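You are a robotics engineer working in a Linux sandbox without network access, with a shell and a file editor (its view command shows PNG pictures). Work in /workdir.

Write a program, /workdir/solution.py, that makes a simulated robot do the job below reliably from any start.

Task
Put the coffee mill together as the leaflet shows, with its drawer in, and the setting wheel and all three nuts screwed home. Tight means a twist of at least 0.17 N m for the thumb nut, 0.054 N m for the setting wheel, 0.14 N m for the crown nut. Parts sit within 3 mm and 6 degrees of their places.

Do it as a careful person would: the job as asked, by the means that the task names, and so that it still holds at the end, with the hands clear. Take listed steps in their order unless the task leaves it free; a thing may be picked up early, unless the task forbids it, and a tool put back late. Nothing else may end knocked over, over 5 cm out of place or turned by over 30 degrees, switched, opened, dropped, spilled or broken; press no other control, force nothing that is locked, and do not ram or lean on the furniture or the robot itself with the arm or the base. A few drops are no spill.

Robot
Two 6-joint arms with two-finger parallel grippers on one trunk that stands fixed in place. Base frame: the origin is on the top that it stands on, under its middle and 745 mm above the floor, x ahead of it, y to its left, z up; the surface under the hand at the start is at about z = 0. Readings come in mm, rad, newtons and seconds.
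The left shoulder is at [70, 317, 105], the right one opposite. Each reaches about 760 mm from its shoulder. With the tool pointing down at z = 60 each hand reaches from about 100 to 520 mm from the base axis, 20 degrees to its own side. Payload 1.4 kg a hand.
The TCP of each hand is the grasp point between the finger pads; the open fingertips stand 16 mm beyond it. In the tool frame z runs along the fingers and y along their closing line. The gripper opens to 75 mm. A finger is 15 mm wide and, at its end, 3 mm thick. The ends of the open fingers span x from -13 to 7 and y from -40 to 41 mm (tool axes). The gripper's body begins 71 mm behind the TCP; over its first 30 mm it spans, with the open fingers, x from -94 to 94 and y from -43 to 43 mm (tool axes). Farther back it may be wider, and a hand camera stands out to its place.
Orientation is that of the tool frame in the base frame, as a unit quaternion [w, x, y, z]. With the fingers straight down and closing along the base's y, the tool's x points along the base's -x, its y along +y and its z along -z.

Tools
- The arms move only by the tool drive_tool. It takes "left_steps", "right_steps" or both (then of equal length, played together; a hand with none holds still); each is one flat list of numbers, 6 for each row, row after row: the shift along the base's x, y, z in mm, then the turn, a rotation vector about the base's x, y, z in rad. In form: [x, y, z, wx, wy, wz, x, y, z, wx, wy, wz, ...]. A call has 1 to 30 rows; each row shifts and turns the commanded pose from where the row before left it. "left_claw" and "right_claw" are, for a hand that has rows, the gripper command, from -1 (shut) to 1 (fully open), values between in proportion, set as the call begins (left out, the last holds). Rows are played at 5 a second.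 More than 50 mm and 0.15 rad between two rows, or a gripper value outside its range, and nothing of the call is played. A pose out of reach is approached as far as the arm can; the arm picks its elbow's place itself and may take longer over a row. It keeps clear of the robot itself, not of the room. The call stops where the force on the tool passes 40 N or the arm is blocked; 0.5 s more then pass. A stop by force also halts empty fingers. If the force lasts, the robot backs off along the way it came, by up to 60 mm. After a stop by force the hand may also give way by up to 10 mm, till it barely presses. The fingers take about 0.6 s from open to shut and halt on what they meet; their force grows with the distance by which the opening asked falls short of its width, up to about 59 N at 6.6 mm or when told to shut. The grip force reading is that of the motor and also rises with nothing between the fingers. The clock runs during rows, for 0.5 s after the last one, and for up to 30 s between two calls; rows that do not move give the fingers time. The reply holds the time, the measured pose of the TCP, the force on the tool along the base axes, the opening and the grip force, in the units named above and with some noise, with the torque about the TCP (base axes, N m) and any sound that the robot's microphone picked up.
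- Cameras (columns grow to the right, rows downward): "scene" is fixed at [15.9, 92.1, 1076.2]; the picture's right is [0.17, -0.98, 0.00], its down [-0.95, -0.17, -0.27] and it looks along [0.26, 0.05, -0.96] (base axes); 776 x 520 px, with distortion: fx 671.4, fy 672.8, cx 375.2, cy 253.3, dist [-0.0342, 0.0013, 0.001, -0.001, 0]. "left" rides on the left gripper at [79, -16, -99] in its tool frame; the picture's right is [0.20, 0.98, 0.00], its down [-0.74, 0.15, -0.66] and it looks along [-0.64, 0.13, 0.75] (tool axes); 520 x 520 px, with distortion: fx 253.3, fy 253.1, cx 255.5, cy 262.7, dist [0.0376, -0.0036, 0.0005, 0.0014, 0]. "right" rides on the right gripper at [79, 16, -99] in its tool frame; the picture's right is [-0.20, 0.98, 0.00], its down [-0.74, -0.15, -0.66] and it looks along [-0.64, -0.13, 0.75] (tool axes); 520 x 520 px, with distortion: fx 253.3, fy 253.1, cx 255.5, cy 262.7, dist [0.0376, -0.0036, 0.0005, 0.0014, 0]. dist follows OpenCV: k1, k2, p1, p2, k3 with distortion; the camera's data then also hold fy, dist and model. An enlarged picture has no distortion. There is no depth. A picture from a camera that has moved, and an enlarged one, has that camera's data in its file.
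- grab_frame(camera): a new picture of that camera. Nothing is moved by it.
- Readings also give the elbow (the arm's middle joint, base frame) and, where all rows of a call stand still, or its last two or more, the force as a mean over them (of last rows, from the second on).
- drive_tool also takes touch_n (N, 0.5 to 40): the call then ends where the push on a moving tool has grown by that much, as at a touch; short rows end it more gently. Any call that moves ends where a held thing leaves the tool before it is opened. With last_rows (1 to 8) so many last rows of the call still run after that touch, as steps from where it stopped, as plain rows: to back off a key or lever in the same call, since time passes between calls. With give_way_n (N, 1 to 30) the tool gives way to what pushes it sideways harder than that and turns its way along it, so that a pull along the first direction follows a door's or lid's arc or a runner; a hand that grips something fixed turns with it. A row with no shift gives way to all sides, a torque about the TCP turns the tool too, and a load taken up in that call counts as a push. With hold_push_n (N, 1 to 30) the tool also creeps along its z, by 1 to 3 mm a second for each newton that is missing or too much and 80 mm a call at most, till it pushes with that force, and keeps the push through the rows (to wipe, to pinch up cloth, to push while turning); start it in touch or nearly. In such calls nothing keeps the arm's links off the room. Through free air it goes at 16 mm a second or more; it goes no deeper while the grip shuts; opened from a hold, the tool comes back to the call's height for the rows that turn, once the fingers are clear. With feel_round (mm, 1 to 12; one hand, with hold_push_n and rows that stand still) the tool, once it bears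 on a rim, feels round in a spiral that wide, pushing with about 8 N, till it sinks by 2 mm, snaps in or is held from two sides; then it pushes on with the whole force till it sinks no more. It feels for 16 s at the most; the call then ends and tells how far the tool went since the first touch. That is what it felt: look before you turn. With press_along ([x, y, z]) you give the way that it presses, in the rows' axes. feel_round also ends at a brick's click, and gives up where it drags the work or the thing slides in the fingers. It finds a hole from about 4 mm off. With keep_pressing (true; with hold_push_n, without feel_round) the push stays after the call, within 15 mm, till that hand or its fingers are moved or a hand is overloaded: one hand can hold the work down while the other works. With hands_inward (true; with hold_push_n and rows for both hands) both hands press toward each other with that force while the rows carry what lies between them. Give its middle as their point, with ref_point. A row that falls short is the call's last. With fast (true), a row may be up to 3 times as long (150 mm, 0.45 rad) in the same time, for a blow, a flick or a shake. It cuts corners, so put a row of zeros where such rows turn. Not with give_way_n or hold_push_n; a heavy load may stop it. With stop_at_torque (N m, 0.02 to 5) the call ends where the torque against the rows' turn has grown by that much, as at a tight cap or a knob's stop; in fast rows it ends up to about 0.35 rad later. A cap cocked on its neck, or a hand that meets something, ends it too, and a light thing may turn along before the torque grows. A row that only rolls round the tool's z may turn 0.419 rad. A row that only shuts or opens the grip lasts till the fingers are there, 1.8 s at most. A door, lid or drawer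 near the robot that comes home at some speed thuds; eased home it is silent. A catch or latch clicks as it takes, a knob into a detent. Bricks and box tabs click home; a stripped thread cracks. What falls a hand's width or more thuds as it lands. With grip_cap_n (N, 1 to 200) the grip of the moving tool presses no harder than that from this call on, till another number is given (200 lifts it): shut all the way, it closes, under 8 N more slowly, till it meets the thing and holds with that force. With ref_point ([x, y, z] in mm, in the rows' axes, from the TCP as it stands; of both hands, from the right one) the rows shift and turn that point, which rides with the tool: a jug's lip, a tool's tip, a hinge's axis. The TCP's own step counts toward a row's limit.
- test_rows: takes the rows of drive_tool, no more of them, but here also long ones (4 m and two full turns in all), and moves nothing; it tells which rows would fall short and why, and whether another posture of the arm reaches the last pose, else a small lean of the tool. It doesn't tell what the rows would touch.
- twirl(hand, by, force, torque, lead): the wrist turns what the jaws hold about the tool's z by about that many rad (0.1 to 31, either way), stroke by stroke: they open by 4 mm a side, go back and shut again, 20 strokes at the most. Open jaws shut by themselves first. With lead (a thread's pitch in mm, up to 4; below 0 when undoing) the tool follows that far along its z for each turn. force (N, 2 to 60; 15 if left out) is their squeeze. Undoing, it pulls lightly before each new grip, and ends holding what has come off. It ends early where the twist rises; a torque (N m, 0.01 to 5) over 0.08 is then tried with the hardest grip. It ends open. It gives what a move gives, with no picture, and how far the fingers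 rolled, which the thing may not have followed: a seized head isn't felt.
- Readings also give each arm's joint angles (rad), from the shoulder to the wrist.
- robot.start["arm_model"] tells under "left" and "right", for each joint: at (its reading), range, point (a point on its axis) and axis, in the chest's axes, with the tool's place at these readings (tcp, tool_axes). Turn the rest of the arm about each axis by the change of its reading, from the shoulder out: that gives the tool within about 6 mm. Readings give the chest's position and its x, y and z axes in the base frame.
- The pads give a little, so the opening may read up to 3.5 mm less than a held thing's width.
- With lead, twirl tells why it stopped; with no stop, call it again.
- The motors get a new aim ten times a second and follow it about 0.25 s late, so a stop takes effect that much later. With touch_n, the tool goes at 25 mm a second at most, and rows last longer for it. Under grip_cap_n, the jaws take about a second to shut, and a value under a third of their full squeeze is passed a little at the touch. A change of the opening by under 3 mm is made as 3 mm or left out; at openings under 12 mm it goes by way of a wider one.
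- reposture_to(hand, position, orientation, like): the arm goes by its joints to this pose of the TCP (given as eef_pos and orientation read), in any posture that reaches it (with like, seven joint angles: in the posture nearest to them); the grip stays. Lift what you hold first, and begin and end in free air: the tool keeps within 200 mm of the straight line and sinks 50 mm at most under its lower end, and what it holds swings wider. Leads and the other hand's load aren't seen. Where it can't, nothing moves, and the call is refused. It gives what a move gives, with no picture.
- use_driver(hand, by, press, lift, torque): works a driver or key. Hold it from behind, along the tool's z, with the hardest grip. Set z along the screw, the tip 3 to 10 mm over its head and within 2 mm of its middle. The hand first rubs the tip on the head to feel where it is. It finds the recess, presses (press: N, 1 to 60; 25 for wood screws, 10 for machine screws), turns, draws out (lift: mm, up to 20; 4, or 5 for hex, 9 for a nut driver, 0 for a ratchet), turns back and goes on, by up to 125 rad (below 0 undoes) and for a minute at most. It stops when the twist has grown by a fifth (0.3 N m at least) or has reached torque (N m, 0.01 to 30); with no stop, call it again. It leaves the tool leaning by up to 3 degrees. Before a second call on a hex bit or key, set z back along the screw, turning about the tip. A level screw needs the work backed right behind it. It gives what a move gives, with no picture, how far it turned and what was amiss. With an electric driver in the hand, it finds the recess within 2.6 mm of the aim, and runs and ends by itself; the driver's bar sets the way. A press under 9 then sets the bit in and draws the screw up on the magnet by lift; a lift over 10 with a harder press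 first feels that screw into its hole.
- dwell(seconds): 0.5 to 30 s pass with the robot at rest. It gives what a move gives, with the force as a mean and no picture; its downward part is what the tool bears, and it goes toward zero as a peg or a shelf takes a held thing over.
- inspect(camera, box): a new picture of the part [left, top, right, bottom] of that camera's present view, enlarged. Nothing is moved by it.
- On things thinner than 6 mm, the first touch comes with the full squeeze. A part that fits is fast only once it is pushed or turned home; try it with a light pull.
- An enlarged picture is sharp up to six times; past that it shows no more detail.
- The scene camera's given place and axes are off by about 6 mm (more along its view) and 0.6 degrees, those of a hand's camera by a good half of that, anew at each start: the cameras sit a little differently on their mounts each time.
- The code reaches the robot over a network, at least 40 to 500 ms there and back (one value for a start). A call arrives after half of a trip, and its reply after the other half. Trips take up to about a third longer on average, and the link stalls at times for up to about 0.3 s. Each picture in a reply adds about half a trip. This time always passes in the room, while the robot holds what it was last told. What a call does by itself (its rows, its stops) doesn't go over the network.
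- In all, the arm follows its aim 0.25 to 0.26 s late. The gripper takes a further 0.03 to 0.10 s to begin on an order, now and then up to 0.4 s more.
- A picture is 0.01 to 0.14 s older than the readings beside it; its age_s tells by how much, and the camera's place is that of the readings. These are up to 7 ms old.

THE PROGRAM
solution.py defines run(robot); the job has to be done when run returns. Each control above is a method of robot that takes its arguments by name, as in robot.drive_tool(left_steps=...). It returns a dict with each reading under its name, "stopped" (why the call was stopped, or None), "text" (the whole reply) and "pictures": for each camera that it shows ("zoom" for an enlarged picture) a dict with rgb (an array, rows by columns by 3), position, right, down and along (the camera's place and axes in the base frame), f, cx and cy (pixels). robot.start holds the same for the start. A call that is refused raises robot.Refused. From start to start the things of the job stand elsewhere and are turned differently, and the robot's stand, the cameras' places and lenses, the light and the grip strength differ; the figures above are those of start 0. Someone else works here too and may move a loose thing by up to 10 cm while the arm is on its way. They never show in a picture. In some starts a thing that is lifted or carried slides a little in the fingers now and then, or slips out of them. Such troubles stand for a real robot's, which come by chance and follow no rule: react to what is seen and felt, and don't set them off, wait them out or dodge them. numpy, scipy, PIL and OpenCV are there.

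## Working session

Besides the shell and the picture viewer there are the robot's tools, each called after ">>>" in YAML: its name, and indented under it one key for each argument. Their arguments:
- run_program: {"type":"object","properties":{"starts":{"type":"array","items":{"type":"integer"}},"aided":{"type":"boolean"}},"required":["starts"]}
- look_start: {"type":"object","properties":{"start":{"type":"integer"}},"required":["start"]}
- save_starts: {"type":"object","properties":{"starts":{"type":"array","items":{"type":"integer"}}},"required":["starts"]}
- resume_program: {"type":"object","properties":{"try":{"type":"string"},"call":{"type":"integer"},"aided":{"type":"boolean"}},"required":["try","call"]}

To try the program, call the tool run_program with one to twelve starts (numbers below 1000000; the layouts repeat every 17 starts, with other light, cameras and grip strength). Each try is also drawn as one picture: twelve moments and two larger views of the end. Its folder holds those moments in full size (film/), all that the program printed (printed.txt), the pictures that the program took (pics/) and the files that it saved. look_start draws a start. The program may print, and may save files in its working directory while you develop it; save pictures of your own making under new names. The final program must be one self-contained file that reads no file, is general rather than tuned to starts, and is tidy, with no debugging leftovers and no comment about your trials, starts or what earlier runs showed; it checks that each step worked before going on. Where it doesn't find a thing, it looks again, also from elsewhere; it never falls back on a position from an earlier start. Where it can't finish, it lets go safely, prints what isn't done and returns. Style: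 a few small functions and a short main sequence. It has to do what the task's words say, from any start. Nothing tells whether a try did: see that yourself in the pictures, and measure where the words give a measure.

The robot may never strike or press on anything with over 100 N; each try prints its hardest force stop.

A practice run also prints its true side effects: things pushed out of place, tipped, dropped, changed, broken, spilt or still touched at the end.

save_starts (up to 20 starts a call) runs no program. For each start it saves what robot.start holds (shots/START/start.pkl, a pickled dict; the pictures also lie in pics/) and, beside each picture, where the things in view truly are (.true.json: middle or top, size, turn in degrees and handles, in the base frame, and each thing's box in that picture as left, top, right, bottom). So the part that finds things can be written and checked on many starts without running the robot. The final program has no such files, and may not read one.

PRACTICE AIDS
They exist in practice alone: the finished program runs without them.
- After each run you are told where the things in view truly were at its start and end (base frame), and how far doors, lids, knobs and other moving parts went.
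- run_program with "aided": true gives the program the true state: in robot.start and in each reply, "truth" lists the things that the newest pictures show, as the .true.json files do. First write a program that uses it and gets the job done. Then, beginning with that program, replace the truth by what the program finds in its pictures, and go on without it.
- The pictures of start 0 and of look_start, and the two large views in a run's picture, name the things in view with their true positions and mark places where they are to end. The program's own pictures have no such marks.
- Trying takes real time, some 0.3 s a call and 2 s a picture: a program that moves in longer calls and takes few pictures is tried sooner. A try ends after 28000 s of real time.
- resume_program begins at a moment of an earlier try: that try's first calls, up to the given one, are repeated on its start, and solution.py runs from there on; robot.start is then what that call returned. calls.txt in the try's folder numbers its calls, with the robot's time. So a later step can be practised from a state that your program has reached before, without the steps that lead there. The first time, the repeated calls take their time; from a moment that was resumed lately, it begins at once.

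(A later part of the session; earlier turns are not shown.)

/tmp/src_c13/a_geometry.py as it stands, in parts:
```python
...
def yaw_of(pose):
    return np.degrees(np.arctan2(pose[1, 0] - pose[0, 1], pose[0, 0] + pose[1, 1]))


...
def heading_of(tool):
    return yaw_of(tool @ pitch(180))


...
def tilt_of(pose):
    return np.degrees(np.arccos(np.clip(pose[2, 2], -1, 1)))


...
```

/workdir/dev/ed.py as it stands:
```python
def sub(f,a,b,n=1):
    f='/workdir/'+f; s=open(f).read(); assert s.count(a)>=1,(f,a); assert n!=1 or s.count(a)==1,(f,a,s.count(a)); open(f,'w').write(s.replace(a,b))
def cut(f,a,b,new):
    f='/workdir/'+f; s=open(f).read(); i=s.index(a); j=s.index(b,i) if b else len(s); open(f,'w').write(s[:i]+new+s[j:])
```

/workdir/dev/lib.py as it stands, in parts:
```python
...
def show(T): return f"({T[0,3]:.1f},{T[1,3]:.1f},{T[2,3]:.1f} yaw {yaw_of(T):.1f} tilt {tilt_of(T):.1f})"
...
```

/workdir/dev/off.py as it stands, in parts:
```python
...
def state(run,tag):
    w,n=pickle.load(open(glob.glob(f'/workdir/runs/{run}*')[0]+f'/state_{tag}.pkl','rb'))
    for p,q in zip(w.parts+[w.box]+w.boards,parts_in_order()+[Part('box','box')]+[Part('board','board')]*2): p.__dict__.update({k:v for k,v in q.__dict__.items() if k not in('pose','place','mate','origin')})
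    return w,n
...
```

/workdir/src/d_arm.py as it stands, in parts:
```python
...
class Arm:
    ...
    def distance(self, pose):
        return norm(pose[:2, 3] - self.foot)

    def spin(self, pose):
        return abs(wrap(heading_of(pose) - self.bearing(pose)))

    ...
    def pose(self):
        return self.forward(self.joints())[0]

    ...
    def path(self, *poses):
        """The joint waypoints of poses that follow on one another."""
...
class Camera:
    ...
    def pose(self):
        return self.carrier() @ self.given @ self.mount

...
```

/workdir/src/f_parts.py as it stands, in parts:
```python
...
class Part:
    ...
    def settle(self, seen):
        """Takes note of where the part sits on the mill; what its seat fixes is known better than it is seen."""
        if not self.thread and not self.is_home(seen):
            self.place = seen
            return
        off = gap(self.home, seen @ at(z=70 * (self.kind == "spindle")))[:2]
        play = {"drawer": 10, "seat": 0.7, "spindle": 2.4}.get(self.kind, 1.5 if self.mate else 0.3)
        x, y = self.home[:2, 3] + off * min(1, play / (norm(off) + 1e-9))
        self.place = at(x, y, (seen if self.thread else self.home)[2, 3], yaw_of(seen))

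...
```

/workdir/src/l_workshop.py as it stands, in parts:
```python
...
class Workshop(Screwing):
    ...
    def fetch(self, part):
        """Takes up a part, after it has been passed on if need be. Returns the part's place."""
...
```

```bash
cd /workdir && cat src/d_arm.py
```

```text
# ---------------------------------------------------------------- the robot

JOINTS = [0, 1, 3, 4, 5, 6]
DOWN = (0, 0, -1)
FULL_OPENING = 75
# How far back and out a hand can lean near the table (degrees).
LEANS = -46, 51
# How far an arm swings to its own side to make room, and to be out of the way altogether (degrees).
ASIDE, PARKED = 30, 95
# How far the middles of the arms are to keep from each other, and the least that will do.
ROOM, TIGHT = 135, 113
# A joint rests short of its aim by its friction. Backing each joint off by this much and coming back always leaves
# it short on the same side, so that small corrections are followed.
BACK_OFF = np.radians([1.0, 1.5, 1.5, 1.6, 1.5, 1.5])


class Trouble(Exception):
    """A step didn't work."""


class Lost(Trouble):
    """A thing wasn't seen anywhere on the table."""


class Link:
    """The robot with its latest readings."""

    def __init__(self, robot):
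        self.robot, self.readings = robot, robot.start

    def drive(self, **arguments):
        try:
            self.readings = self.robot.drive_tool(**arguments)
        except self.robot.Refused as refusal:
            raise Trouble(f"a move was refused ({refusal})") from None
        return self.readings["stopped"]


class Arm:
    """An arm's kinematics and moves. Poses and joints are the true ones, as far as `offsets` and `base` tell."""

    def __init__(self, link, side):
        self.link, self.side = link, side
        model, chest = link.readings["arm_model"][side], np.array(link.readings["chest position"])
        self.rest, self.limits, points, axes = (np.array(model[key])[JOINTS] for key in ("at", "range", "point", "axis"))
        self.foot = points[0, :2] + chest[:2]
        lift = chest - [*self.foot, 0]
        self.points, self.axes = points + lift, axes / norm(axes)[:, None]
        self.tool = frame(model["tool_axes"], model["tcp"] + lift)
        self.offsets, self.base = np.zeros(6), at(*self.foot)
        self.aimed = self.joints()

    def reading(self, name):
        return np.array(self.link.readings[f"{self.side}_{name}"])

    def chain(self, joints, base=None):
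        """The tool's pose, the joints' axes and a point on each."""
        pose, axes, points = self.base if base is None else base, [], []
        for axis, point, angle in zip(self.axes, self.points, joints - self.rest):
            axes.append(pose[:3, :3] @ axis)
            points.append(apply(pose, point))
            step = turn(axis * angle)
            step[:3, 3] = point - step[:3, :3] @ point
            pose = pose @ step
        return pose @ self.tool, np.array(axes), np.array(points)

    def forward(self, joints, base=None):
        """The tool's pose and how it moves with each joint."""
        pose, axes, points = self.chain(joints, base)
        return pose, np.vstack([np.cross(axes, pose[:3, 3] - points).T, axes.T])

    def skeleton(self, joints):
        """The centres of balls, about 55 mm in radius, that hold the arm and its hand."""
        pose, _, points = self.chain(joints)
        hand = [(-5, 0, -20), (-44, 0, -80), (-44, 0, -150), (20, 0, -90), (75, 0, -105)]
        return np.vstack([*np.linspace(points[1:3], points[2:4], 5), points[4], apply(pose, hand)])

    def solve(self, pose, joints=None, margin=0.03):
        """The joints that give a pose and keep a margin from their limits, or None."""
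        if joints is None:
            bearing = self.bearing(pose)
            swing, spin = self.axes[0, 2] * np.radians([bearing, wrap(bearing - heading_of(pose))])
            joints = np.array([swing, 0.3, 1.5, 1.2, 1.57, spin])
        weights = np.array([1, 1, 1, 200, 200, 200])
        for _ in range(30):
            reached, slopes = self.forward(joints)
            miss, slopes = gap(reached, pose) * weights, slopes * weights[:, None]
            if abs(miss).max() < 0.02:
                room = np.minimum(joints - self.offsets - self.limits[:, 0], self.limits[:, 1] - joints + self.offsets)
                return joints if room.min() > margin and joints[2] > 0.25 else None
            step = np.linalg.solve(slopes.T @ slopes + 20 * np.eye(6), slopes.T @ miss)
            joints = joints + step * min(1, 0.5 / abs(step).max())
        return None

    def bearing(self, pose):
        return np.degrees(np.arctan2(*(pose[:2, 3] - self.foot)[::-1]))

    def distance(self, pose):
        return norm(pose[:2, 3] - self.foot)

    def spin(self, pose):
        return abs(wrap(heading_of(pose) - self.bearing(pose)))

    def stand(self, swing):
        """The tool's pose with the arm swung to its own side."""
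        return at(*self.foot, 0, np.sign(self.foot[1]) * swing) @ pointing(240, 0, 175, 0, 20)

    def reaches(self, *poses):
        """Whether the arm can take the poses with its camera clear of its foot."""
        cameras = [pose @ at(100, 0, -95) for pose in poses]
        return (all(self.distance(camera) > 85 or camera[2, 3] > 190 for camera in cameras)
                and all(self.spin(pose) < 105 and 140 < self.distance(pose) < 620 for pose in poses)
                and all(self.solve(pose, margin=0.06) is not None for pose in poses))

    def gets_down_to(self, pose, above):
        """Whether the arm can come down onto a pose from so far above it, clear of the trunk and not behind it."""
        if not self.reaches(pose, at(z=above) @ pose):
            return False
        x, y, _ = self.skeleton(self.solve(pose)).T
        return np.hypot(x, y).min() > 80 and not any((x < 0) & (abs(y) < 200))

    def joints(self):
        pose = at(*self.reading("eef_pos"))
        pose[:3, :3] = Rotation.from_quat(np.roll(self.reading("orientation"), -1)).as_matrix()
        rough = self.reading("joint angles")[JOINTS]
        reached, slopes = self.forward(rough, at(*self.foot))
        slopes, miss = np.vstack([slopes[:3] / 0.1, np.eye(6) / 0.001]), np.r_[gap(reached, pose)[:3] / 0.1, np.zeros(6)]
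        return rough + np.linalg.lstsq(slopes, miss, rcond=None)[0] + self.offsets

    def pose(self):
        return self.forward(self.joints())[0]

    def as_read(self, joints):
        return self.forward(joints - self.offsets, at(*self.foot))[0]

    def opening(self):
        return float(self.reading("grip_width"))

    def follow(self, waypoints, stride=45, fast=False, opening=None, onward=False, **options):
        """Goes through joint waypoints, from where it is or onward from its last aim. Returns why it was stopped, or None."""
        joints = self.aimed if onward else self.joints()
        poses, most = [self.as_read(joints)], 0.42 if fast else 0.14
        for waypoint in waypoints:
            for count in range(1, 200):
                leg = [self.as_read(between) for between in np.linspace(joints, waypoint, count + 1)]
                rows = np.array([gap(*pair) for pair in zip(leg, leg[1:])])
                if norm(rows[:, :3]).max() <= stride and norm(rows[:, 3:]).max() <= most:
                    break
            poses, joints = poses + leg[1:], waypoint
        rows = np.array([gap(*pair) for pair in zip(poses, poses[1:])])
        if opening is not None:
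            options[f"{self.side}_claw"] = float(np.clip(2 * opening / FULL_OPENING - 1, -1, 1))
        if fast:
            options["fast"] = True
        for first in range(0, len(rows), 30):
            if stopped := self.link.drive(**{f"{self.side}_steps": rows[first:first + 30].ravel().tolist()}, **options):
                self.aimed = self.joints()
                return stopped
        self.aimed = joints
        return None

    def path(self, *poses):
        """The joint waypoints of poses that follow on one another."""
        waypoints = [self.joints()]
        for pose in poses:
            waypoints.append(self.solve(pose, waypoints[-1], margin=-0.02))
            if waypoints[-1] is None:
                raise Trouble(f"the {self.side} hand doesn't reach")
        return waypoints[1:]

    def backed_off(self, joints, way=DOWN):
        """Waypoints that come onto the joints as they would when the tool goes a way."""
        rates = np.linalg.solve(self.forward(joints)[1], np.r_[way, 0, 0, 0])
        back = np.clip(joints + np.where(rates > 3e-4, -1, 1) * BACK_OFF, *(self.limits.T + self.offsets))
        return [back, back, joints]

    def aim(self, pose, way=DOWN, tolerance=1.0, tip=np.eye(4)):
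        """Comes onto a pose, again and again, till a tip in the tool's frame is right to a tolerance across a way."""
        for gain in (1, 0.7, 0.5, 0.4, 0.4, 0.4, 0.4, 0.4):
            start = self.pose()
            self.follow(self.backed_off(self.path(nudge(start, gain * gap(start, pose)))[0], way))
            miss = gap(pose @ tip, self.pose() @ tip)[:3]
            if norm(np.cross(miss, way)) < tolerance and abs(miss @ way) < 3:
                break

    def glide(self, pose, **options):
        """Goes straight to a pose."""
        start = self.pose()
        step = gap(start, pose)
        count = int(max(norm(step[:3]) / 20, norm(step[3:]) / 0.14)) + 1
        return self.follow(self.path(*[nudge(start, step * (k + 1) / count) for k in range(count)]), **options)

    def land(self, pose, force=np.inf):
        """Comes down onto a pose, with more pushes where the joints stick short of it, up to a force."""
        for _ in range(4):
            miss = gap(pose, self.pose())
            if (miss[2] > 0.7 or norm(miss[:2]) > 2) and self.reading("force")[2] < force:
                self.glide(pose)

    def shift(self, x=0, y=0, z=0, **options):
        return self.glide(at(x, y, z) @ self.pose(), **options)

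    def raised(self, joints, lift):
        """The joints for the tool lifted by so much; it leans and draws in where it has to."""
        pose = self.forward(joints)[0]
        outward = at(yaw=self.bearing(pose))[:3, :3]
        for lean in range(0, 45, 3):
            inward = min(lean / 30, 1) * (np.clip(self.distance(pose), 150, 440) - self.distance(pose))
            lifted = nudge(pose, np.r_[outward @ [inward, 0, lift], outward @ [0, np.radians(-lean), 0]])
            if (found := self.solve(lifted, joints, margin=0.05)) is not None:
                return found
        return joints

    def over(self, pose, lift):
        """A pose lifted by so much, as the arm can."""
        joints = self.solve(pose, margin=-0.2)
        if joints is None:
            raise Trouble(f"the {self.side} hand doesn't reach")
        return self.forward(self.raised(joints, lift))[0]

    def rise(self, lift):
        self.follow([self.raised(self.joints(), height) for height in np.linspace(0, lift, int(lift / 25) + 2)[1:]])

    def route(self, pose, relief, load=np.zeros((0, 3)), way=DOWN):
        """The waypoints to a pose, as low as the things in the way allow; load holds the points of a held part."""
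        start, end = self.joints(), self.solve(pose, margin=0.0)
        if end is None:
            raise Trouble(f"the {self.side} hand doesn't reach")
        steps = np.linspace(start, end, int(abs((end - start) * [14, 10, 10, 6, 6, 5]).max()) + 2)
        outline, poses = np.vstack([hand_points(self.opening()), load]), [self.forward(joints)[0] for joints in steps]
        heights = np.array([pose[2, 3] + max(relief.depth(apply(pose, outline)) + 25, 0) for pose in poses])
        for order in (heights, heights[::-1]):
            order[1:] = np.maximum(order[1:], order[:-1])
        waypoints = [self.raised(joints, height - pose[2, 3]) for joints, pose, height in zip(steps, poses, heights)]
        return waypoints + self.backed_off(end, way)

    def travel(self, waypoints, **options):
        stopped = self.follow(waypoints, **options)
        if stopped or norm(gap(self.pose(), self.forward(self.aimed)[0])[:3]) > 35:
            raise Trouble(f"the {self.side} hand was stopped: {stopped or 'it fell short'}")

    def grip(self, opening, **options):
        self.follow([self.joints()], opening=opening, **options)
        return self.opening()

    def meshes(self):
        pose = self.pose()
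        return [fingers(self.opening()).moved(pose), PALM.moved(pose)]


class Camera:
    """A camera on an arm, or a fixed one. `mount` corrects its given pose."""

    def __init__(self, link, name, arm=None):
        self.link, self.name, self.arm = link, name, arm
        self.picture = link.readings["pictures"][name]
        self.given = inv(self.carrier()) @ self.pose_of(self.picture)
        self.mount = np.eye(4)

    @staticmethod
    def pose_of(picture):
        return frame([picture[axis] for axis in ("right", "down", "along")], picture["position"])

    def carrier(self):
        return self.arm.pose() if self.arm else np.eye(4)

    def pose(self):
        return self.carrier() @ self.given @ self.mount

    def look(self, points=None, margin=10, least=0):
        """An enlarged picture of the points and so many mm round them, or of the whole view."""
        size = np.array(self.picture["rgb"].shape[1::-1])
        middle, half = size / 2, size / 2
        if points is not None:
            local = apply(inv(self.pose()), points)
            local[:, 2] = np.maximum(local[:, 2], 20)
            pixels = self.picture["f"] * local[:, :2] / local[:, 2:] + [self.picture["cx"], self.picture["cy"]]
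            low, high = np.clip([pixels.min(0), pixels.max(0)], 0, size)
            scale = self.picture["f"] / local[:, 2].mean()
            needed = np.maximum((high - low) / 2 + margin * scale, least / 2 * scale)
            half = half * np.clip((needed / half).max(), 1 / 6, 1)
            middle = np.clip((low + high) / 2, half, size - half)
        return self.enlarge(middle, half)

    def enlarge(self, middle, half):
        picture = self.link.robot.inspect(camera=self.name, box=[*map(float, middle - half), *map(float, middle + half)])
        return View(picture["pictures"]["zoom"], self.pose())
```

```bash
cd /workdir && cat src/g_bench.py src/h_lookout.py
```

```text
# ---------------------------------------------------------------- moving among the things

class Bench:
    """The robot and what it knows of the things on the table. `holder` is the arm that holds a part, the `load`,
    by a `grip`; `hold` is its tool's pose in that part's frame."""

    def __init__(self, robot):
        self.link = Link(robot)
        self.arms = [Arm(self.link, side) for side in ("left", "right")]
        self.cameras = {arm: Camera(self.link, arm.side, arm) for arm in self.arms}
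        self.scene = Camera(self.link, "scene")
        self.box, self.parts = Part("box", "box"), parts_in_order()
        self.drawer, self.crank = self.parts[0], self.parts[-2]
        self.boards = [Part("first board", "board"), Part("second board", "board")]
        self.fixtures = [TRUNK]
        self.holder = self.load = self.grip = self.hold = None
        self.skew = np.eye(4)

    def mill(self, *but):
        return sum((part.mesh.moved(part.place) for part in self.parts if part.place is not None and part not in but),
                   self.box.mesh)

    def mesh_of(self, thing):
        return self.mill() if thing is self.box else thing.mesh

    def hands(self):
        return [mesh for arm in self.arms for mesh in arm.meshes()]

    def things(self, *but):
        """The meshes of the mill and the loose parts where they stand, but for some."""
        return [(self.mill(*but) if thing is self.box else thing.mesh).moved(thing.pose)
                for thing in [*self.parts, self.box] if thing.pose is not None and thing not in but]

    def others(self, *but):
        return self.hands() + self.things(*but)

    def relief(self, margin, *but):
        """The things in the way. Where parts are yet to be found, all counts as tall as the tallest part."""
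        if any(board.pose is None for board in self.boards):
            ground = [block(*TABLE[0], *TABLE[1], 0, 120)]
        else:
            tall = 107 * (sum(part.pose is None and part.place is None for part in self.parts) > 1)
            ground = [board.mesh.moved(at(z=tall) @ board.pose) for board in self.boards]
        return Relief([*self.fixtures, *self.things(*but), *ground], margin)

    def other(self, arm):
        return self.arms[arm is self.arms[0]]

    def nearest(self, pose):
        return min(self.arms, key=lambda arm: arm.distance(pose))

    def nearest_free(self, pose):
        return self.other(self.holder) if self.holder else self.nearest(pose)

    def clearance(self, arm, waypoints, other_joints=None):
        """How far the middle of an arm keeps from that of the other one, and from the trunk."""
        body = self.other(arm).skeleton(self.other(arm).joints() if other_joints is None else other_joints)
        balls = np.vstack([arm.skeleton(joints) for joints in waypoints])
        return min(norm(balls[:, None] - body).min(), norm(balls[:, :2]).min() + 35)

    def route(self, arm, pose, way=DOWN):
        if arm is self.holder:
            return arm.route(pose, self.relief(21, self.load), apply(inv(self.hold), self.load.mesh.points), way)
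        return arm.route(pose, self.relief(21, *[self.load] * bool(self.holder)))

    def move(self, arm, pose, way=DOWN, opening=None):
        """Takes a hand to a pose; an empty one also to an opening. The other hand makes room."""
        waypoints, other = self.route(arm, pose, way), self.other(arm)
        if self.clearance(arm, waypoints) < ROOM:
            aside, parked = (self.clearance(arm, waypoints, other.solve(other.stand(swing))) for swing in (ASIDE, PARKED))
            self.withdraw(other, PARKED if aside < min(parked - 5, ROOM) else ASIDE)
            waypoints = self.route(arm, pose, way)
        arm.travel(waypoints, opening=None if arm is self.holder else opening)

    def withdraw(self, arm, bearing=ASIDE):
        """Takes a hand to its own side, after the other one if that is in its way."""
        def room(each):
            return self.clearance(each, self.route(each, each.stand(bearing)))

        other = self.other(arm)
        for each in (other, arm) if (own := room(arm)) < TIGHT and room(other) > own + 5 else (arm,):
            each.travel(self.route(each, each.stand(bearing)), opening=None if each is self.holder else FULL_OPENING)

    def park(self):
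        for arm in self.arms:
            self.withdraw(arm, PARKED)

    def overlook(self, arm, spot, spin=0, lean=15, height=200, opening=FULL_OPENING):
        """Takes a hand to where its camera looks down on a spot, or as near to that as it can. Returns the camera."""
        bearing, ahead = arm.bearing(spot), height * np.tan(np.radians(0.7 * lean + 10))
        wished = at(*spot[:2, 3], height, bearing + spin) @ pointing(-ahead, 0, 0, 0, lean)
        easy = at(*arm.foot, 0, np.clip(bearing, -75, 75)) @ pointing(250, 0, 170, spin, 25)
        stands = (nudge(wished, gap(wished, easy) * share) for share in np.linspace(0, 1, 21))
        stand = next((stand for stand in stands if arm.distance(stand) < 450 and arm.reaches(stand)), easy)
        lift = self.relief(20).depth(apply(stand, hand_points(opening))) + 15
        self.move(arm, arm.over(stand, max(lift, 0)), opening=opening)
        return self.cameras[arm]


# ---------------------------------------------------------------- finding the things

class Lookout(Bench):
    def survey(self):
        """Finds the leaflet, the box, the boards and the parts, and the robot's own errors on the way."""
        self.park()
        self.fixtures += self.find_leaflet(self.scene.look())
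        self.find([self.box])
        calibration = Calibration(list(self.cameras.values()), [self.box, *self.boards])
        for arm in self.arms:
            for opening, *stand in ((62, 0, 12, 190), (30, 60, 20, 185), (62, 0, 45, 200), (62, -60, 15, 175)):
                camera = self.overlook(arm, self.box.pose, *stand, opening)
                if stand[0] >= 0:
                    self.gauge_fingers(calibration, camera)
                self.gauge(calibration, camera, self.box)
            self.withdraw(arm, PARKED)
        self.find(self.boards)
        for board in self.boards:
            view = self.overlook(self.nearest(board.pose), board.pose).look()
            same, turned = (self.locate(view, board, [board.pose @ at(yaw=yaw)], 35) for yaw in (0, 90))
            if (found := turned if turned.support > same.support + 0.1 else same).support > 0.55:
                board.pose = found.pose
        for arm in self.arms:
            near, far = sorted(self.boards, key=lambda board: arm.distance(board.pose))
            for board, *stand in ((far, 0, 20, 150), (far, 40, 5, 120), (near, 55, 12, 160), (near, 0, 12, 185),
                                  (near, -55, 22, 160), (near, 0, 0, 130)):
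                self.gauge(calibration, self.overlook(arm, board.pose, *stand), board)
        self.find(self.parts, [board.pose for board in self.boards])

    def find_leaflet(self, view):
        """The leaflet's stand, from the near edge of the largest white patch; nothing if it isn't seen."""
        pixels = np.moveaxis(np.mgrid[:view.size[1], :view.size[0]][::-1], 0, -1)
        whiteness = view.rgb.min(2) * (view.on_plane(pixels, 0)[..., 0] > 330)
        paper = cv2.morphologyEx(np.uint8(whiteness > 0.55 * np.percentile(whiteness, 99)), cv2.MORPH_CLOSE, np.ones((5, 5)))
        patch = max(cv2.findContours(paper, cv2.RETR_EXTERNAL, cv2.CHAIN_APPROX_SIMPLE)[0], key=cv2.contourArea)
        corners = view.on_plane(cv2.approxPolyDP(cv2.convexHull(patch), 4, True)[:, 0], 0)
        sides = [side for side in np.stack([corners, np.roll(corners, 1, 0)], 1) if abs(side[0, 1] - side[1, 1]) > 150]
        if not sides:
            return []
        right, left = sorted(min(sides, key=lambda side: side[:, 0].sum()), key=lambda corner: corner[1])
        width = norm(left - right)
        hidden = max(420 - width, 0)
        stand = solid(*[outline(0.4 * z, 250, -hidden, width + hidden, z, 0) for z in (0, 20, 45, 80, 120, 170, 220, 280)])
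        return [stand.moved(at(*right, np.degrees(np.arctan2(right[0] - left[0], left[1] - right[1]))))]

    def gauge_fingers(self, calibration, camera):
        """Tells the calibration where a camera sees its own fingers."""
        pose, mesh = camera.arm.pose(), fingers(camera.arm.opening())
        view = camera.look(apply(pose, [[0, -42, 25], [0, 42, 25], [0, 0, -25]]), 14)
        starts = [slide(view, mesh, at(*view.pose[:3, 2] * depth) @ pose, 7) for depth in (0, -6, 6, -12, 12)]
        found = best_of(fit([view], [Guess(mesh, start, [5, 5, 5, 1, 1, 1])], [PALM.moved(pose)], (16, 8, 4, 3))
                        for start in starts)
        if found.support > 0.6:
            calibration.add(camera, view, None, found)

    def gauge(self, calibration, camera, landmark):
        """Tells the calibration where a camera sees the box or a board."""
        view, others = camera.look(apply(landmark.pose, landmark.mesh.points), 35), self.others(landmark)
        if landmark is self.box:
            start, slack = swivel(view, landmark.mesh, landmark.pose, others), [15, 15, 15, 5, 5, 5]
        else:
            start, slack = slide(view, landmark.mesh, landmark.pose, 30, others, np.eye(4), (-2, 0, 2)), [6, 6, 4, 1.2, 1.2, 2]
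        found = fit([view], [Guess(landmark.mesh, start, slack)], others, (18, 10, 5, 3, 3))
        if found.support > 0.55:
            calibration.add(camera, view, landmark, found)

    def lookouts(self, spots):
        """Takes the hands from stand to stand, and gives the cameras to look with: first over some spots, then the
        fixed one, then all over the table."""
        for spin in (0, -50, 50) if spots else ():
            yield list({self.overlook(self.nearest_free(spot), spot, spin) for spot in spots})
        self.park()
        yield [self.scene]
        near = spots[0] if spots else at(330, 0)
        sweep = [at(x, y) for x in (200, 400) for y in range(-480, 561, 130)]
        for count, spot in enumerate(sorted(sweep, key=lambda spot: norm(gap(spot, near)[:2]))):
            yield [self.overlook(self.nearest_free(spot), spot), self.scene][:1 + count % 2]

    def find(self, things, spots=(), fallen=False):
        """Finds things anew; they may have fallen over."""
        is_found = self.identify_twice if fallen else self.identify
        for cameras in self.lookouts(spots):
            views = [(camera, camera.look()) for camera in cameras]
            things = [thing for thing in things if not is_found(thing, views)]
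            if not things:
                return
        raise Lost(f"the {things[0].name} can't be found")

    def candidates(self, thing, views, rests, covers):
        """The few likeliest places of a thing in some cameras' views, as (camera, pose)."""
        mesh, tint, places, chosen = self.mesh_of(thing), TINTS[thing.kind], [], []
        for (camera, view), rest in product(views, rests):
            for score, pose in search(view, mesh, tint, at(z=np.mean(thing.levels())) @ rest, thing.symmetry_at(rest), covers):
                places.append((score * likeness(view.tint_of(mesh.moved(pose), covers), tint) ** 0.5, camera, pose))
        for score, camera, pose in sorted(places, key=lambda place: -place[0]):
            if score > 0.1 and all(camera is not other or norm(apply(pose, mesh.middle()) - apply(old, mesh.middle())) > 12
                                   for other, old in chosen):
                chosen.append((camera, pose))
        return chosen[:4]

    def ways_near(self, thing, pose, rest):
        """Poses in which a thing lies in a way, about where it is in a pose.

        Round parts are turned as their board is, and the box faces roughly as it did.
        """
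        middle = self.mesh_of(thing).middle()
        spot, yaw = apply(pose, middle)[:2], yaw_of(pose @ inv(thing.rest_at(pose)))
        if thing.symmetry_at(rest) == ROUND:
            yaw = yaw_of(min(self.boards, key=lambda board: norm(board.pose[:2, 3] - spot)).pose)
        centred = at(*-apply(rest, middle)[:2], np.mean(thing.levels())) @ rest
        yaws = yaw + np.arange(0, thing.symmetry_at(rest), 30 if tilt_of(rest) else 90)
        if thing is self.box and thing.pose is not None:
            yaws = yaws[abs(wrap(yaws - yaw_of(thing.pose))) < 80]
        return [at(*spot, 0, yaw) @ centred for yaw in yaws]

    def identify(self, thing, views, rests=(at(),)):
        """Looks closely at the likeliest places of a thing in some cameras' views. Returns whether it is found."""
        mesh, taken = self.mesh_of(thing), [Relief(self.fixtures, 15), Relief([TRUNK, *self.things(thing)], 0)]
        twins = [twin.mesh.moved(twin.pose) for twin in self.boards + self.parts
                 if twin.kind == thing.kind and twin is not thing and twin.pose is not None]
        covers, best = self.others(thing) + twins, (0.55, None)
        for camera, pose in self.candidates(thing, views, rests, covers):
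            view = camera.look(apply(pose, mesh.points), 20)
            guess = max((self.locate(view, thing, self.ways_near(thing, pose, rest), 20) for rest in rests),
                        key=lambda guess: (guess.support - 0.5) * guess.seen)
            found = mesh.moved(guess.pose)
            is_new = all(norm((twin.middle() - found.middle())[:2]) > np.ptp(mesh.points[:, 0]) / 2 + 5 for twin in twins)
            is_free = thing not in self.parts or all(np.mean(relief.under(found.points) > found.points[:, 2] + 1) < 0.5
                                                     for relief in taken)
            is_plain = guess.seen > max(60, len(view.contour(found)[0]) / 2)
            if is_new and is_free and is_plain and likeness(view.tint_of(found, covers), TINTS[thing.kind]) > 0.4:
                best = max(best, (guess.support, guess.pose), key=lambda pair: pair[0])
            if best[0] > 0.7:
                break
        if best[1] is not None:
            thing.pose = best[1]
        return best[1] is not None

    def identify_twice(self, part, views):
        """Whether a part is found within reach, lying in any way, and is seen there from another side too."""
        before = part.pose
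        if self.identify(part, views, part.rests) and 130 < (arm := self.nearest(part.pose)).distance(part.pose) < 590:
            camera = self.overlook(arm, part.pose, 30 * np.sign(wrap(arm.bearing(part.pose) - heading_of(arm.pose()))), 10, 160)
            if self.identify(part, [(camera, camera.look(apply(part.pose, part.mesh.points), 50))], part.rests):
                return True
        part.pose = before
        return False

    def locate(self, view, thing, poses, reach):
        """Fits a thing to a picture, near one of some poses. A part may also lie higher, lower or tilted."""
        rest, is_part = thing.rest_at(poses[0]), thing in self.parts
        mesh, others, is_round = self.mesh_of(thing).moved(rest), self.others(thing), thing.symmetry_at(rest) == ROUND
        yaws, spin = [0] if is_round or reach < 10 else np.arange(-2, 3) * reach / 5, 0.1 if is_round else 6

        def sought(poses, tilt):
            starts = (slide(view, mesh, pose, reach, others, np.eye(4), yaws) for pose in poses)
            return best_of(fit([view], [Guess(mesh, start, [8, 8, 8, tilt, tilt, spin])], others, (12, 6, 4, 3))
                           for start in starts)

        guess = sought([pose @ inv(rest) for pose in poses], 2)
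        if is_part and guess.support < 0.62:
            changes = [at(z=-8), at(z=8), roll(13), roll(-13), pitch(13), pitch(-13)]
            guess = best_of([guess, sought([upright(guess.pose) @ change for change in changes], 6)])
        eye, (*_, height) = view.pose[:3, 3], guess.pose[:3, 3]
        level = min(thing.levels(), key=lambda level: abs(level - height))
        flat = at(*eye + (guess.pose[:3, 3] - eye) * (level - eye[2]) / (height - eye[2]), yaw_of(guess.pose))
        resting = fit([view], [Guess(mesh, flat, [5, 5, 0.8, 0.1, 0.1, spin])], others, (6, 3))
        if resting.support > guess.support - 0.1:
            guess, flat = resting, upright(resting.pose)
        if guess is resting or not is_part:
            guess.pose = flat
        guess.pose = guess.pose @ rest
        return guess

    def sight(self, arm, thing, reach=20):
        """Looks at a thing that stands about where it is thought to be."""
        for reach in (reach, 45):
            view = self.cameras[arm].look(apply(thing.pose, self.mesh_of(thing).points), reach + 5)
            if thing is self.box and self.crank.place is not None:
                self.follow_crank(view)
            guess = self.locate(view, thing, [thing.pose], reach)
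            if guess.support > 0.55:
                thing.pose = guess.pose
                return
        raise Trouble(f"the {thing.name} isn't where it was")

    def follow_crank(self, view):
        """Finds how the crank is turned on the mill."""
        mesh, pose, others = self.crank.mesh, self.box.pose @ self.crank.place, self.others(self.crank)
        for yaws, least in (([0], 60), (range(0, 360, 4), 90)):
            start = slide(view, mesh, pose, 3, others, np.eye(4), yaws)
            guess = fit([view], [Guess(mesh, start, [1.5, 1.5, 1, 0.5, 0.5, 5])], others, (12, 6, 4, 3))
            if guess.support > 0.55 and guess.seen > least:
                self.crank.place = at(*self.crank.place[:3, 3], yaw_of(inv(self.box.pose) @ guess.pose))
                return
```

```bash
cd /workdir && python - <<'E'
import sys; sys.path.insert(0,'dev')
from ed import *
sub('src/f_parts.py','''        self.place = at(x, y, (seen if self.thread else self.home)[2, 3], yaw_of(seen))''','''        self.place = at(x, y, max(seen[2, 3] * bool(self.thread), self.home[2, 3]), yaw_of(seen))''')
E
cat > /tmp/t5.py <<'E'
import sys,time; sys.path.insert(0,'/workdir/dev')
from off import *
def lean(T): return round(np.degrees(np.arcsin(T[:3,2]@at(yaw=heading_of(T))[:3,0])))
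run=sys.argv[1]; tag=sys.argv[2]
w,n=state(run,tag)
print('box',show(w.box.pose))
for p in w.parts:
    if p.place is not None: continue
    log=[]
    def take(arm,part,hold,grip): w.hold=hold; w.a=arm; log.append(f'{arm.side[0]} take[l{lean(part.pose@hold)} s{arm.spin(part.pose@hold):.0f} r{arm.distance(part.pose@hold):.0f}]')
    def set_down(spot): log.append(f'put[({spot[0,3]:.0f},{spot[1,3]:.0f},{spot[2,3]:.0f}) t{tilt_of(spot):.0f} l{lean(spot@w.hold)} s{w.a.spin(spot@w.hold):.0f}]')
    w.take,w.set_down=take,set_down
    t=time.time(); s=show(p.pose)
    try: pl=w.fetch(p); T=w.box.pose@pl@w.hold; log.append(f'mill[l{lean(T)} s{w.a.spin(T):.0f}]'); p.place=pl; p.pose=None
    except Trouble as e: log.append('FAIL '+str(e))
    print(p.name,s,*log,f'{time.time()-t:.0f}s',flush=True)
E
python /tmp/t5.py 058_start181 second_thumb_nut
```

```text
box (233.0,-89.2,-1.3 yaw 89.9 tilt 0.3)
thrust washer (231.7,-311.1,16.9 yaw 89.4 tilt 0.0) r take[l-5 s12 r174] put[(195,-510,3) t0 l-5 s47] r take[l15 s18 r248] mill[l15 s6] 1s
setting wheel (281.3,-366.4,8.7 yaw 89.4 tilt 0.0) r take[l20 s14 r229] mill[l20 s40] 0s
crank (286.5,-248.4,16.1 yaw -0.4 tilt 0.0) r take[l20 s13 r230] mill[l20 s40] 0s
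crown nut (281.2,-426.2,8.6 yaw 89.4 tilt 0.0) r take[l20 s1 r252] mill[l20 s40] 0s
```

```bash
cd /workdir && ls -d runs/05* | tr '\n' ' '; cat > /tmp/t6.py <<'E'
import sys,time,copy; sys.path.insert(0,'/workdir/dev')
from off import *
def lean(T): return round(np.degrees(np.arcsin(T[:3,2]@at(yaw=heading_of(T))[:3,0])))
for run in sys.argv[1:]:
  for dx,dy in ((0,0),(-15,0),(-25,10),(-25,-10)):
    w,n=state(run,'burr_seat')
    for t in w.parts+w.boards:
        if t.pose is not None: t.pose=at(dx,dy)@t.pose
    out=[]
    for p in w.parts:
        if p.place is not None: continue
        log=[]
        def take(arm,part,hold,grip): w.hold=hold; w.a=arm; log.append(f'{arm.side[0]} take[l{lean(part.pose@hold)} s{arm.spin(part.pose@hold):.0f} r{arm.distance(part.pose@hold):.0f}]')
        def set_down(spot): log.append(f'put[({spot[0,3]:.0f},{spot[1,3]:.0f})]')
        w.take,w.set_down=take,set_down
        t=time.time(); s=show(p.pose)
        try: pl=w.fetch(p); p.place=pl; p.pose=None
        except Trouble as e: log.append('FAIL '+str(e)); p.place=p.home; p.pose=None
        if len(log)>1 or 'FAIL' in log[-1]: out.append(f'{p.name[-6:]} '+(s+' '.join(log) if 'FAIL' in log[-1] else str(len(log))))
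    print(run,dx,dy,show(w.box.pose),'; '.join(out),flush=True)
E
(python /tmp/t6.py 058_start181 058_start171 058_start183 > /tmp/t6a.txt 2>&1 &  python /tmp/t6.py 058_start184 058_start179 058_start170 > /tmp/t6b.txt 2>&1; wait); cat /tmp/t6a.txt /tmp/t6b.txt
```

```text
runs/050_start125 runs/051_start136 runs/051_start137 runs/051_start138 runs/051_start139 runs/051_start140 runs/051_start141 runs/051_start142 runs/051_start143 runs/051_start144 runs/051_start145 runs/051_start146 runs/051_start147 runs/052_start141 runs/053_start148 runs/053_start149 runs/053_start150 runs/053_start151 runs/053_start152 runs/053_start154 runs/054_start155 runs/054_start156 runs/054_start157 runs/054_start158 runs/054_start159 runs/054_start160 runs/054_start161 runs/054_start162 runs/054_start163 runs/054_start164 runs/054_start165 runs/054_start166 runs/055_start156 runs/056_start158 runs/057_start167 runs/057_start180 runs/058_start170 runs/058_start171 runs/058_start175 runs/058_start176 runs/058_start178 runs/058_start179 runs/058_start181 runs/058_start183 runs/058_start184 runs/058_start185 runs/058_start186 058_start181 0 0 (235.4,-89.4,-0.8 yaw 92.1 tilt 0.4) pillar 3; washer 3
058_start181 -15 0 (235.4,-89.4,-0.8 yaw 92.1 tilt 0.4) pillar 3; washer 3
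058_start181 -25 10 (235.4,-89.4,-0.8 yaw 92.1 tilt 0.4) pillar 3; washer 3
058_start181 -25 -10 (235.4,-89.4,-0.8 yaw 92.1 tilt 0.4) pillar 3; washer 3; crank 3
058_start171 0 0 (232.4,-92.4,1.1 yaw 90.7 tilt 0.4) pillar 3
058_start171 -15 0 (232.4,-92.4,1.1 yaw 90.7 tilt 0.4) pillar 3
058_start171 -25 10 (232.4,-92.4,1.1 yaw 90.7 tilt 0.4) pillar 3; washer 3
058_start171 -25 -10 (232.4,-92.4,1.1 yaw 90.7 tilt 0.4) pillar 3
058_start183 0 0 (230.7,-104.8,-2.5 yaw 91.1 tilt 0.4) pillar 3
058_start183 -15 0 (230.7,-104.8,-2.5 yaw 91.1 tilt 0.4) pillar 3
058_start183 -25 10 (230.7,-104.8,-2.5 yaw 91.1 tilt 0.4) pillar 3; washer 3
058_start183 -25 -10 (230.7,-104.8,-2.5 yaw 91.1 tilt 0.4) pillar 3
058_start184 0 0 (256.0,136.0,-0.3 yaw -80.4 tilt 0.3) 
058_start184 -15 0 (256.0,136.0,-0.3 yaw -80.4 tilt 0.3) 
058_start184 -25 10 (256.0,136.0,-0.3 yaw -80.4 tilt 0.3) 
058_start184 -25 -10 (256.0,136.0,-0.3 yaw -80.4 tilt 0.3) 
058_start179 0 0 (227.0,103.0,-1.8 yaw -90.6 tilt 0.4) 
058_start179 -15 0 (227.0,103.0,-1.8 yaw -90.6 tilt 0.4) 
058_start179 -25 10 (227.0,103.0,-1.8 yaw -90.6 tilt 0.4) crank 3
058_start179 -25 -10 (227.0,103.0,-1.8 yaw -90.6 tilt 0.4) 
058_start170 0 0 (236.2,91.7,-0.1 yaw -90.3 tilt 0.0) mb nut 3; wn nut 3
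058_start170 -15 0 (236.2,91.7,-0.1 yaw -90.3 tilt 0.0) mb nut 3; wn nut 3
058_start170 -25 10 (236.2,91.7,-0.1 yaw -90.3 tilt 0.0) wn nut 3
058_start170 -25 -10 (236.2,91.7,-0.1 yaw -90.3 tilt 0.0) mb nut 3; wn nut 3
```

```bash
cd /workdir && cat src/a_geometry.py src/b_models.py src/e_calibration.py
```

```text
"""Assembles the coffee mill in the order of its leaflet.

The arms' readings are a few degrees off, so everything is placed by sight: models of the parts are fitted to the
edges in the pictures, and the held part is steered until it lies over its place. Lengths are in mm.
"""
from collections import namedtuple
from contextlib import suppress
from itertools import product, starmap

import cv2
import numpy as np
from scipy.linalg import block_diag
from scipy.spatial.transform import Rotation


# ---------------------------------------------------------------- poses

def turn(vector):
    """The pose that turns by a rotation vector (rad)."""
    pose = np.eye(4)
    pose[:3, :3] = cv2.Rodrigues(np.asarray(vector, float))[0]
    return pose


def at(x=0, y=0, z=0, yaw=0):
    """An upright pose; yaw in degrees."""
    pose = turn([0, 0, np.radians(yaw)])
    pose[:3, 3] = x, y, z
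    return pose


def pitch(degrees):
    return turn([0, np.radians(degrees), 0])


def roll(degrees):
    return turn([np.radians(degrees), 0, 0])


def frame(axes, origin):
    pose = at(*origin)
    pose[:3, :3] = Rotation.from_matrix(np.transpose(axes)).as_matrix()
    return pose


def pointing(x, y, z, heading=0, lean=0):
    """A tool pose with the fingers down, their tips leaning out along the heading."""
    return at(x, y, z, heading) @ pitch(180 - lean)


def inv(pose):
    return np.linalg.inv(pose)


def apply(pose, points):
    return np.asarray(points, float) @ pose[:3, :3].T + pose[:3, 3]


def nudge(pose, step):
    """Shifts a pose by step[:3] and turns it about its own origin by step[3:], both in the outer axes."""
    moved = turn(step[3:]) @ pose
    moved[:3, 3] = pose[:3, 3] + step[:3]
    return moved


def gap(start, end):
    """The step that nudges one pose onto another."""
    return np.r_[end[:3, 3] - start[:3, 3], Rotation.from_matrix(end[:3, :3] @ start[:3, :3].T).as_rotvec()]


def twist_at(axes, origin, point):
    """How a nudge along and about the axes at an origin shows as a nudge at another point."""
    return np.block([[axes, np.cross(axes.T, point - origin).T], [np.zeros((3, 3)), axes]])


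def yaw_of(pose):
    return np.degrees(np.arctan2(pose[1, 0] - pose[0, 1], pose[0, 0] + pose[1, 1]))


def upright(pose):
    return at(*pose[:3, 3], yaw_of(pose))


def heading_of(tool):
    return yaw_of(tool @ pitch(180))


def lean_of(tool):
    return np.degrees(np.arctan2(-tool[2, 0], -tool[2, 2]))


def tilt_of(pose):
    return np.degrees(np.arccos(np.clip(pose[2, 2], -1, 1)))


def wrap(angle, period=360):
    return (angle + period / 2) % period - period / 2


def norm(vector):
    return np.linalg.norm(vector, axis=-1)


def unit(vector):
    return vector / norm(vector)[..., None]


# ---------------------------------------------------------------- meshes

class Mesh:
    """Quads and the edges between them; each edge is (vertex, vertex, quad, quad)."""

    def __init__(self, points, quads, edges):
        self.points, self.quads, self.edges = points, quads, edges
        corners = points[quads]
        normals = np.cross(corners[:, 2] - corners[:, 0], corners[:, 3] - corners[:, 1])
        self.normals = normals / (norm(normals)[:, None] + 1e-12)
        self.sharp = (self.normals[edges[:, 2]] * self.normals[edges[:, 3]]).sum(1) < 0.8

    def __add__(self, other):
        shift = [len(self.points)] * 2 + [len(self.quads)] * 2
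        return Mesh(np.vstack([self.points, other.points]), np.vstack([self.quads, other.quads + shift[0]]),
                    np.vstack([self.edges, other.edges + shift]))

    def moved(self, pose):
        return Mesh(apply(pose, self.points), self.quads, self.edges)

    def middle(self):
        return (self.points.min(0) + self.points.max(0)) / 2


def loft(rings):
    """The skin over a sequence of counterclockwise rings of points."""
    rings = np.asarray(rings, float)
    index = np.arange(rings.shape[0] * rings.shape[1]).reshape(rings.shape[:2])
    after, before = np.roll(index, -1, 1), np.roll(index, 1, 1)
    quads = np.stack([index[:-1], after[:-1], after[1:], index[1:]], -1)
    around = np.stack([index[1:-1], after[1:-1], index[:-2], index[1:-1]], -1)
    along = np.stack([index[:-1], index[1:], before[:-1], index[:-1]], -1)
    return Mesh(rings.reshape(-1, 3), quads.reshape(-1, 4), np.vstack([around.reshape(-1, 4), along.reshape(-1, 4)]))


def lathe(*profile, x=0, y=0, sides=32):
    """A solid of revolution from (radius, z) pairs that run upward on its outside."""
    angle = np.arange(sides) * 2 * np.pi / sides
    return loft([np.c_[x + r * np.cos(angle), y + r * np.sin(angle), np.full(sides, z)] for r, z in profile])


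def outline(x0, x1, y0, y1, z, corner):
    """A rectangle with rounded corners as a ring of points."""
    centres = [(x1 - corner, y1 - corner), (x0 + corner, y1 - corner), (x0 + corner, y0 + corner),
               (x1 - corner, y0 + corner)]
    arc = np.radians([0, 22.5, 45, 67.5, 90] if corner else [45])
    return np.array([(x + corner * np.cos(a + k * np.pi / 2), y + corner * np.sin(a + k * np.pi / 2), z)
                     for k, (x, y) in enumerate(centres) for a in arc])


def solid(*rings):
    """A loft that is closed at both ends."""
    first, last = (np.zeros_like(ring, float) + np.mean(ring, 0) for ring in (rings[0], rings[-1]))
    return loft([first, *rings, last])


def block(x0, x1, y0, y1, z0, z1, corner=0, bevel=0):
    """A block with rounded upright edges and a bevel round its top."""
    rings = [outline(x0, x1, y0, y1, z, corner) for z in (z0, z1 - bevel)]
    if bevel:
        rings.append(outline(x0 + bevel, x1 - bevel, y0 + bevel, y1 - bevel, z1, corner))
    return solid(*rings)


def hole(radius, z, x=0, y=0, sides=24):
    """The mouth of a hole in an upward face."""
    return lathe((radius + 0.05, z + 0.02), (radius, z + 0.02), (radius, z), x=x, y=y, sides=sides)


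# ---------------------------------------------------------------- the parts, each with its origin on its axis, at its foot

def tube(inner, outer, height, sides=32):
    return lathe((inner, 0), (outer, 0), (outer, height), (inner, height), (inner, 0), (outer, 0), sides=sides)


def stud(x):
    return lathe((3, 61), (3, 62), (2.95, 136.5), (2, 137.5), (0, 137.5), x=x, sides=16)


MESHES = {
    "box": block(-72, 72, -85, 68, 0, 10, bevel=3) + block(-65.8, 65.8, -63.8, 63.8, 52, 62, 4)
    + block(-60.8, -41.5, -60, 60, 10, 52) + block(41.5, 60.8, -60, 60, 10, 52) + block(-41.5, 41.5, 50, 59, 10, 52)
    + hole(19, 62, sides=32) + stud(-50) + stud(50),
    "drawer": block(-45.8, 45.8, -5.3, 0, 0.6, 40.5) + block(-39.8, -36, 0, 97.7, 0, 34.1) + block(36, 39.8, 0, 97.7, 0, 34.1)
    + block(-37, 37, 97.2, 102.2, 0, 33.6) + block(-36, 36, 0, 97.2, 0, 3.3)
    + lathe((4, -1), (4, 0), (4, 6.5), (7.5, 7.5), (9, 16.5), (6, 20.2), (0, 20.2), sides=20).moved(
        at(0, -5.3, 21.2) @ roll(90)),
    "seat": block(-60.8, 60.8, -30.8, 30.8, 0, 5, 5.5)
    + lathe((30.5, 4), (30.5, 5), (30.5, 9), (28.3, 9), (26.3, 7), (26.3, 5), (0, 5))
    + hole(3.75, 5, -50) + hole(3.75, 5, 50) + hole(4.5, 5) + hole(4.5, 5, 0, -12.5) + hole(4.5, 5, 0, 12.5),
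    "ring": lathe((16.5, 0), (26, 0), (26, 19), (25, 20), (20.5, 20), (16.5, 0), (26, 0)),
    "spindle": lathe((0, 0), (15.5, 0), (8, 18), (5, 18), (5, 56.2), (4.8, 57), (4.8, 71), (5, 71.3), (5, 73.6),
                     (4.7, 73.6), (4.7, 82.5), (3, 82.5), (3, 91.8), (2, 93), (0, 93), sides=24),
    "hopper": lathe((26.6, 0), (30.2, 0), (30.2, 9), (41.5, 32), (38.2, 32), (26.6, 9), (21, 9), (21, 6), (26.6, 6),
                    (26.6, 0), (30.2, 0), sides=40),
    "pillar": tube(3.5, 7, 50.7, 24),
    "bridge": block(-60.8, 60.8, -9.8, 9.8, 0, 6, 4.4) + hole(3.7, 6, -50) + hole(3.7, 6, 50) + hole(5.6, 6),
    "nut": lathe((3.3, 0), (8, 0), (8, 3), (12.5, 3), (12.5, 12), (3.3, 12), (3.3, 0), (8, 0)),
    "washer": tube(5.5, 11, 4),
    "wheel": tube(5.4, 17, 10),
    "crank": block(-9.9, 9.9, -9.9, 9.9, 0, 8.8, 3.8) + block(9, 85, -5.5, 5.5, 0, 4.9) + block(-30, -9, -5.5, 5.5, 0, 4.9)
    + hole(5.6, 8.8, sides=4).moved(at(yaw=45)) + lathe((0, 0), (12, 0), (12, 11), (9, 14), (0, 14), x=-35.7)
    + lathe((7, 4), (7, 4.9), (12, 20), (12.1, 29.8), (7, 36), (0, 36), x=76.2, sides=24),
    "crown": lathe((0, 0), (7.5, 0), (7.5, 3), (11, 3), (11, 12), (9.3, 12), (8.5, 14), (6.8, 15.6), (4, 16.7), (0, 17)),
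    "board": block(-120, 120, -135, 135, 0, 8, bevel=1.5),
}

# The things' colours, as View.tints gives them.
TINTS = {"box": (0.48, -0.31, 4), "drawer": (0.3, -0.43, 4.6), "seat": (-0.47, -0.27, 4.4), "ring": (0, -0.03, 4.3),
         "spindle": (0.03, 0, 4.6), "hopper": (1.1, -0.06, 4.25), "pillar": (0.27, -0.9, 4.25),
         "bridge": (-0.47, -0.25, 4.35), "nut": (0.38, -0.98, 4.1), "washer": (0.03, 0, 5.4), "wheel": (0.1, -0.05, 3.75),
         "crank": (0.12, -0.1, 4.65), "crown": (0.05, -0.04, 4.65), "board": (0, -0.15, 4.5)}
# The turn after which a thing looks the same; round things are tried in steps of ROUND.
SYMMETRY, ROUND = {"box": 360, "drawer": 360, "crank": 360, "seat": 180, "bridge": 180, "board": 180}, 30
# How parts come to lie when they fall over.
TUMBLES = {"ring": [pitch(90), pitch(180)], "spindle": [pitch(98)], "pillar": [pitch(90)], "nut": [pitch(90), pitch(180)],
           "wheel": [pitch(90)], "crank": [roll(90), roll(-90)], "crown": [pitch(90), pitch(160)]}
# The stretch of the table that the hands can search, along x and y.
TABLE = (110, 640), (-680, 720)

# Sections of a finger: z in the tool frame, its span along x, and its faces' distances from the opening.
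FINGER = [(-55, -64.2, 9.3, 3.75, 23.2), (-40, -54.7, 9.2, 2.85, 17.3), (-22, -37.2, 9.1, 1.4, 9.75),
          (-8, -24.8, 8.2, 0.55, 5.55), (4, -13.7, 7.9, -0.1, 3.95), (14.5, -4.1, 7.3, -0.05, 2.05),
          (16, -2.4, 4.7, 0.45, 2.05)]
PALM = block(-90, 11, -60, 60, -78, -55) + lathe((0, -170), (30, -170), (30, -78), (0, -78), x=-44, sides=12)
TRUNK = lathe((0, 0), (50, 0), (50, 60), (30, 60), (30, 900), (0, 900), sides=12)


def fingers(opening):
    first, second = (solid(*[outline(back, front, *sorted(side * (opening / 2 + np.array(faces))), z, 0)
                             for z, back, front, *faces in FINGER]) for side in (1, -1))
    return first + second


def hand_points(opening):
    """Points on the side of the hand that faces the work: on its fingers, and a little before its body and its camera."""
    body = [(x, y, -63) for x in range(-94, 40, 22) for y in (-44, -22, 0, 22, 44)]
    camera = [(x, y, z) for x, z in ((55, -72), (75, -67), (95, -80), (110, -102)) for y in (-35, -12, 12, 35)]
    return np.vstack([fingers(opening).points, body, camera])


class Relief:
    """How high things stand on the table, each widened by a margin."""

    CELL, CELLS = 3, 640

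    def __init__(self, meshes, margin):
        quads = np.vstack([mesh.points[mesh.quads] for mesh in meshes])
        heights = np.zeros((self.CELLS, self.CELLS), np.float32)
        for quad in quads[np.argsort(quads[..., 2].max(1))]:
            cv2.fillConvexPoly(heights, self.cells(quad), quad[:, 2].max())
        size = 2 * round(margin / self.CELL) + 1
        self.heights = cv2.dilate(heights, cv2.getStructuringElement(cv2.MORPH_ELLIPSE, (size, size)))

    def cells(self, points):
        return np.clip(np.rint(points[:, :2] / self.CELL + self.CELLS / 2), 0, self.CELLS - 1).astype(np.int32)

    def under(self, points):
        return self.heights[tuple(self.cells(points).T[::-1])]

    def depth(self, points):
        """How deep the deepest of the points lies in the things."""
        return (self.under(points) - points[:, 2]).max()


# ---------------------------------------------------------------- calibration

# How far off the given figures may be: an arm's joints, its base and its camera; a landmark.
ARM_DOUBT = [0.03, 0.02, 0.02, 0.04, 0.04, 0.05] + [8, 8, 5, 0.015, 0.02, 1e-4] + [3, 3, 5, 0.006, 0.006, 0.006]
LANDMARK_DOUBT = [30, 30, 0.2]


class Calibration:
    """Finds the errors of the arms and their cameras from sightings of things that stand on the table."""

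    def __init__(self, cameras, landmarks):
        self.cameras, self.landmarks = cameras, landmarks
        self.doubt = np.array(ARM_DOUBT * len(cameras) + LANDMARK_DOUBT * len(landmarks))
        self.sightings = []

    def add(self, camera, view, landmark, found):
        """Takes in a fit; without a landmark it is one of the camera's own fingers."""
        joints = camera.arm.joints() - camera.arm.offsets
        self.sightings.append((camera, joints, inv(view.pose) @ found.pose, landmark, found.firmness))
        for _ in range(3):
            self.improve()

    def terms(self, camera, joints, relative, landmark, firmness):
        """A sighting's miss and how it depends on the unknowns, both weighted."""
        carrier, swing = camera.arm.forward(joints + camera.arm.offsets)
        eye = carrier @ camera.given @ camera.mount
        seen = eye @ relative
        point, first = seen[:3, 3], 18 * self.cameras.index(camera)
        slopes = np.zeros((6, len(self.doubt)))
        slopes[:, first + 12:first + 18] = twist_at(eye[:3, :3], eye[:3, 3], point)
        spread = np.linalg.inv(firmness) + np.diag(np.repeat([0.15, 0.001], 3) ** 2)
        if landmark:
            slopes[[0, 1, 5], 18 * len(self.cameras) + 3 * self.landmarks.index(landmark) + np.arange(3)] = -1
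            swing = twist_at(np.eye(3), carrier[:3, 3], point) @ swing
            slopes[:, first:first + 12] = np.c_[swing, twist_at(np.eye(3), camera.arm.base[:3, 3], point)]
            spread += swing @ swing.T * np.radians(0.1) ** 2
        weights = np.linalg.inv(np.linalg.cholesky(spread))
        return weights @ gap(seen, landmark.pose if landmark else carrier), weights @ slopes

    def improve(self):
        misses, slopes = map(np.array, zip(*(self.terms(*sighting) for sighting in self.sightings)))
        state = np.zeros(len(self.doubt))
        for row, camera in zip(state[:18 * len(self.cameras)].reshape(-1, 18), self.cameras):
            row[:] = np.r_[camera.arm.offsets, gap(at(*camera.arm.foot), camera.arm.base), gap(np.eye(4), camera.mount)]
        trust = np.ones(len(misses))
        for _ in range(6):
            trusted = (slopes * trust[:, None, None]).reshape(-1, len(state))
            step = np.linalg.solve(trusted.T @ slopes.reshape(-1, len(state)) + np.diag(self.doubt ** -2),
                                   trusted.T @ misses.ravel() - state / self.doubt ** 2)
            self.misses = norm(misses - slopes @ step)
            trust = 1 / (1 + (self.misses / 4) ** 2)
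        for row, camera in zip(step[:18 * len(self.cameras)].reshape(-1, 18), self.cameras):
            camera.mount = camera.mount @ nudge(np.eye(4), row[12:])
            camera.arm.offsets, camera.arm.base = camera.arm.offsets + row[:6], nudge(camera.arm.base, row[6:12])
        for (x, y, yaw), landmark in zip(step[18 * len(self.cameras):].reshape(-1, 3), self.landmarks):
            if landmark.pose is not None:
                landmark.pose = nudge(landmark.pose, np.array([x, y, 0, 0, 0, yaw]))
```

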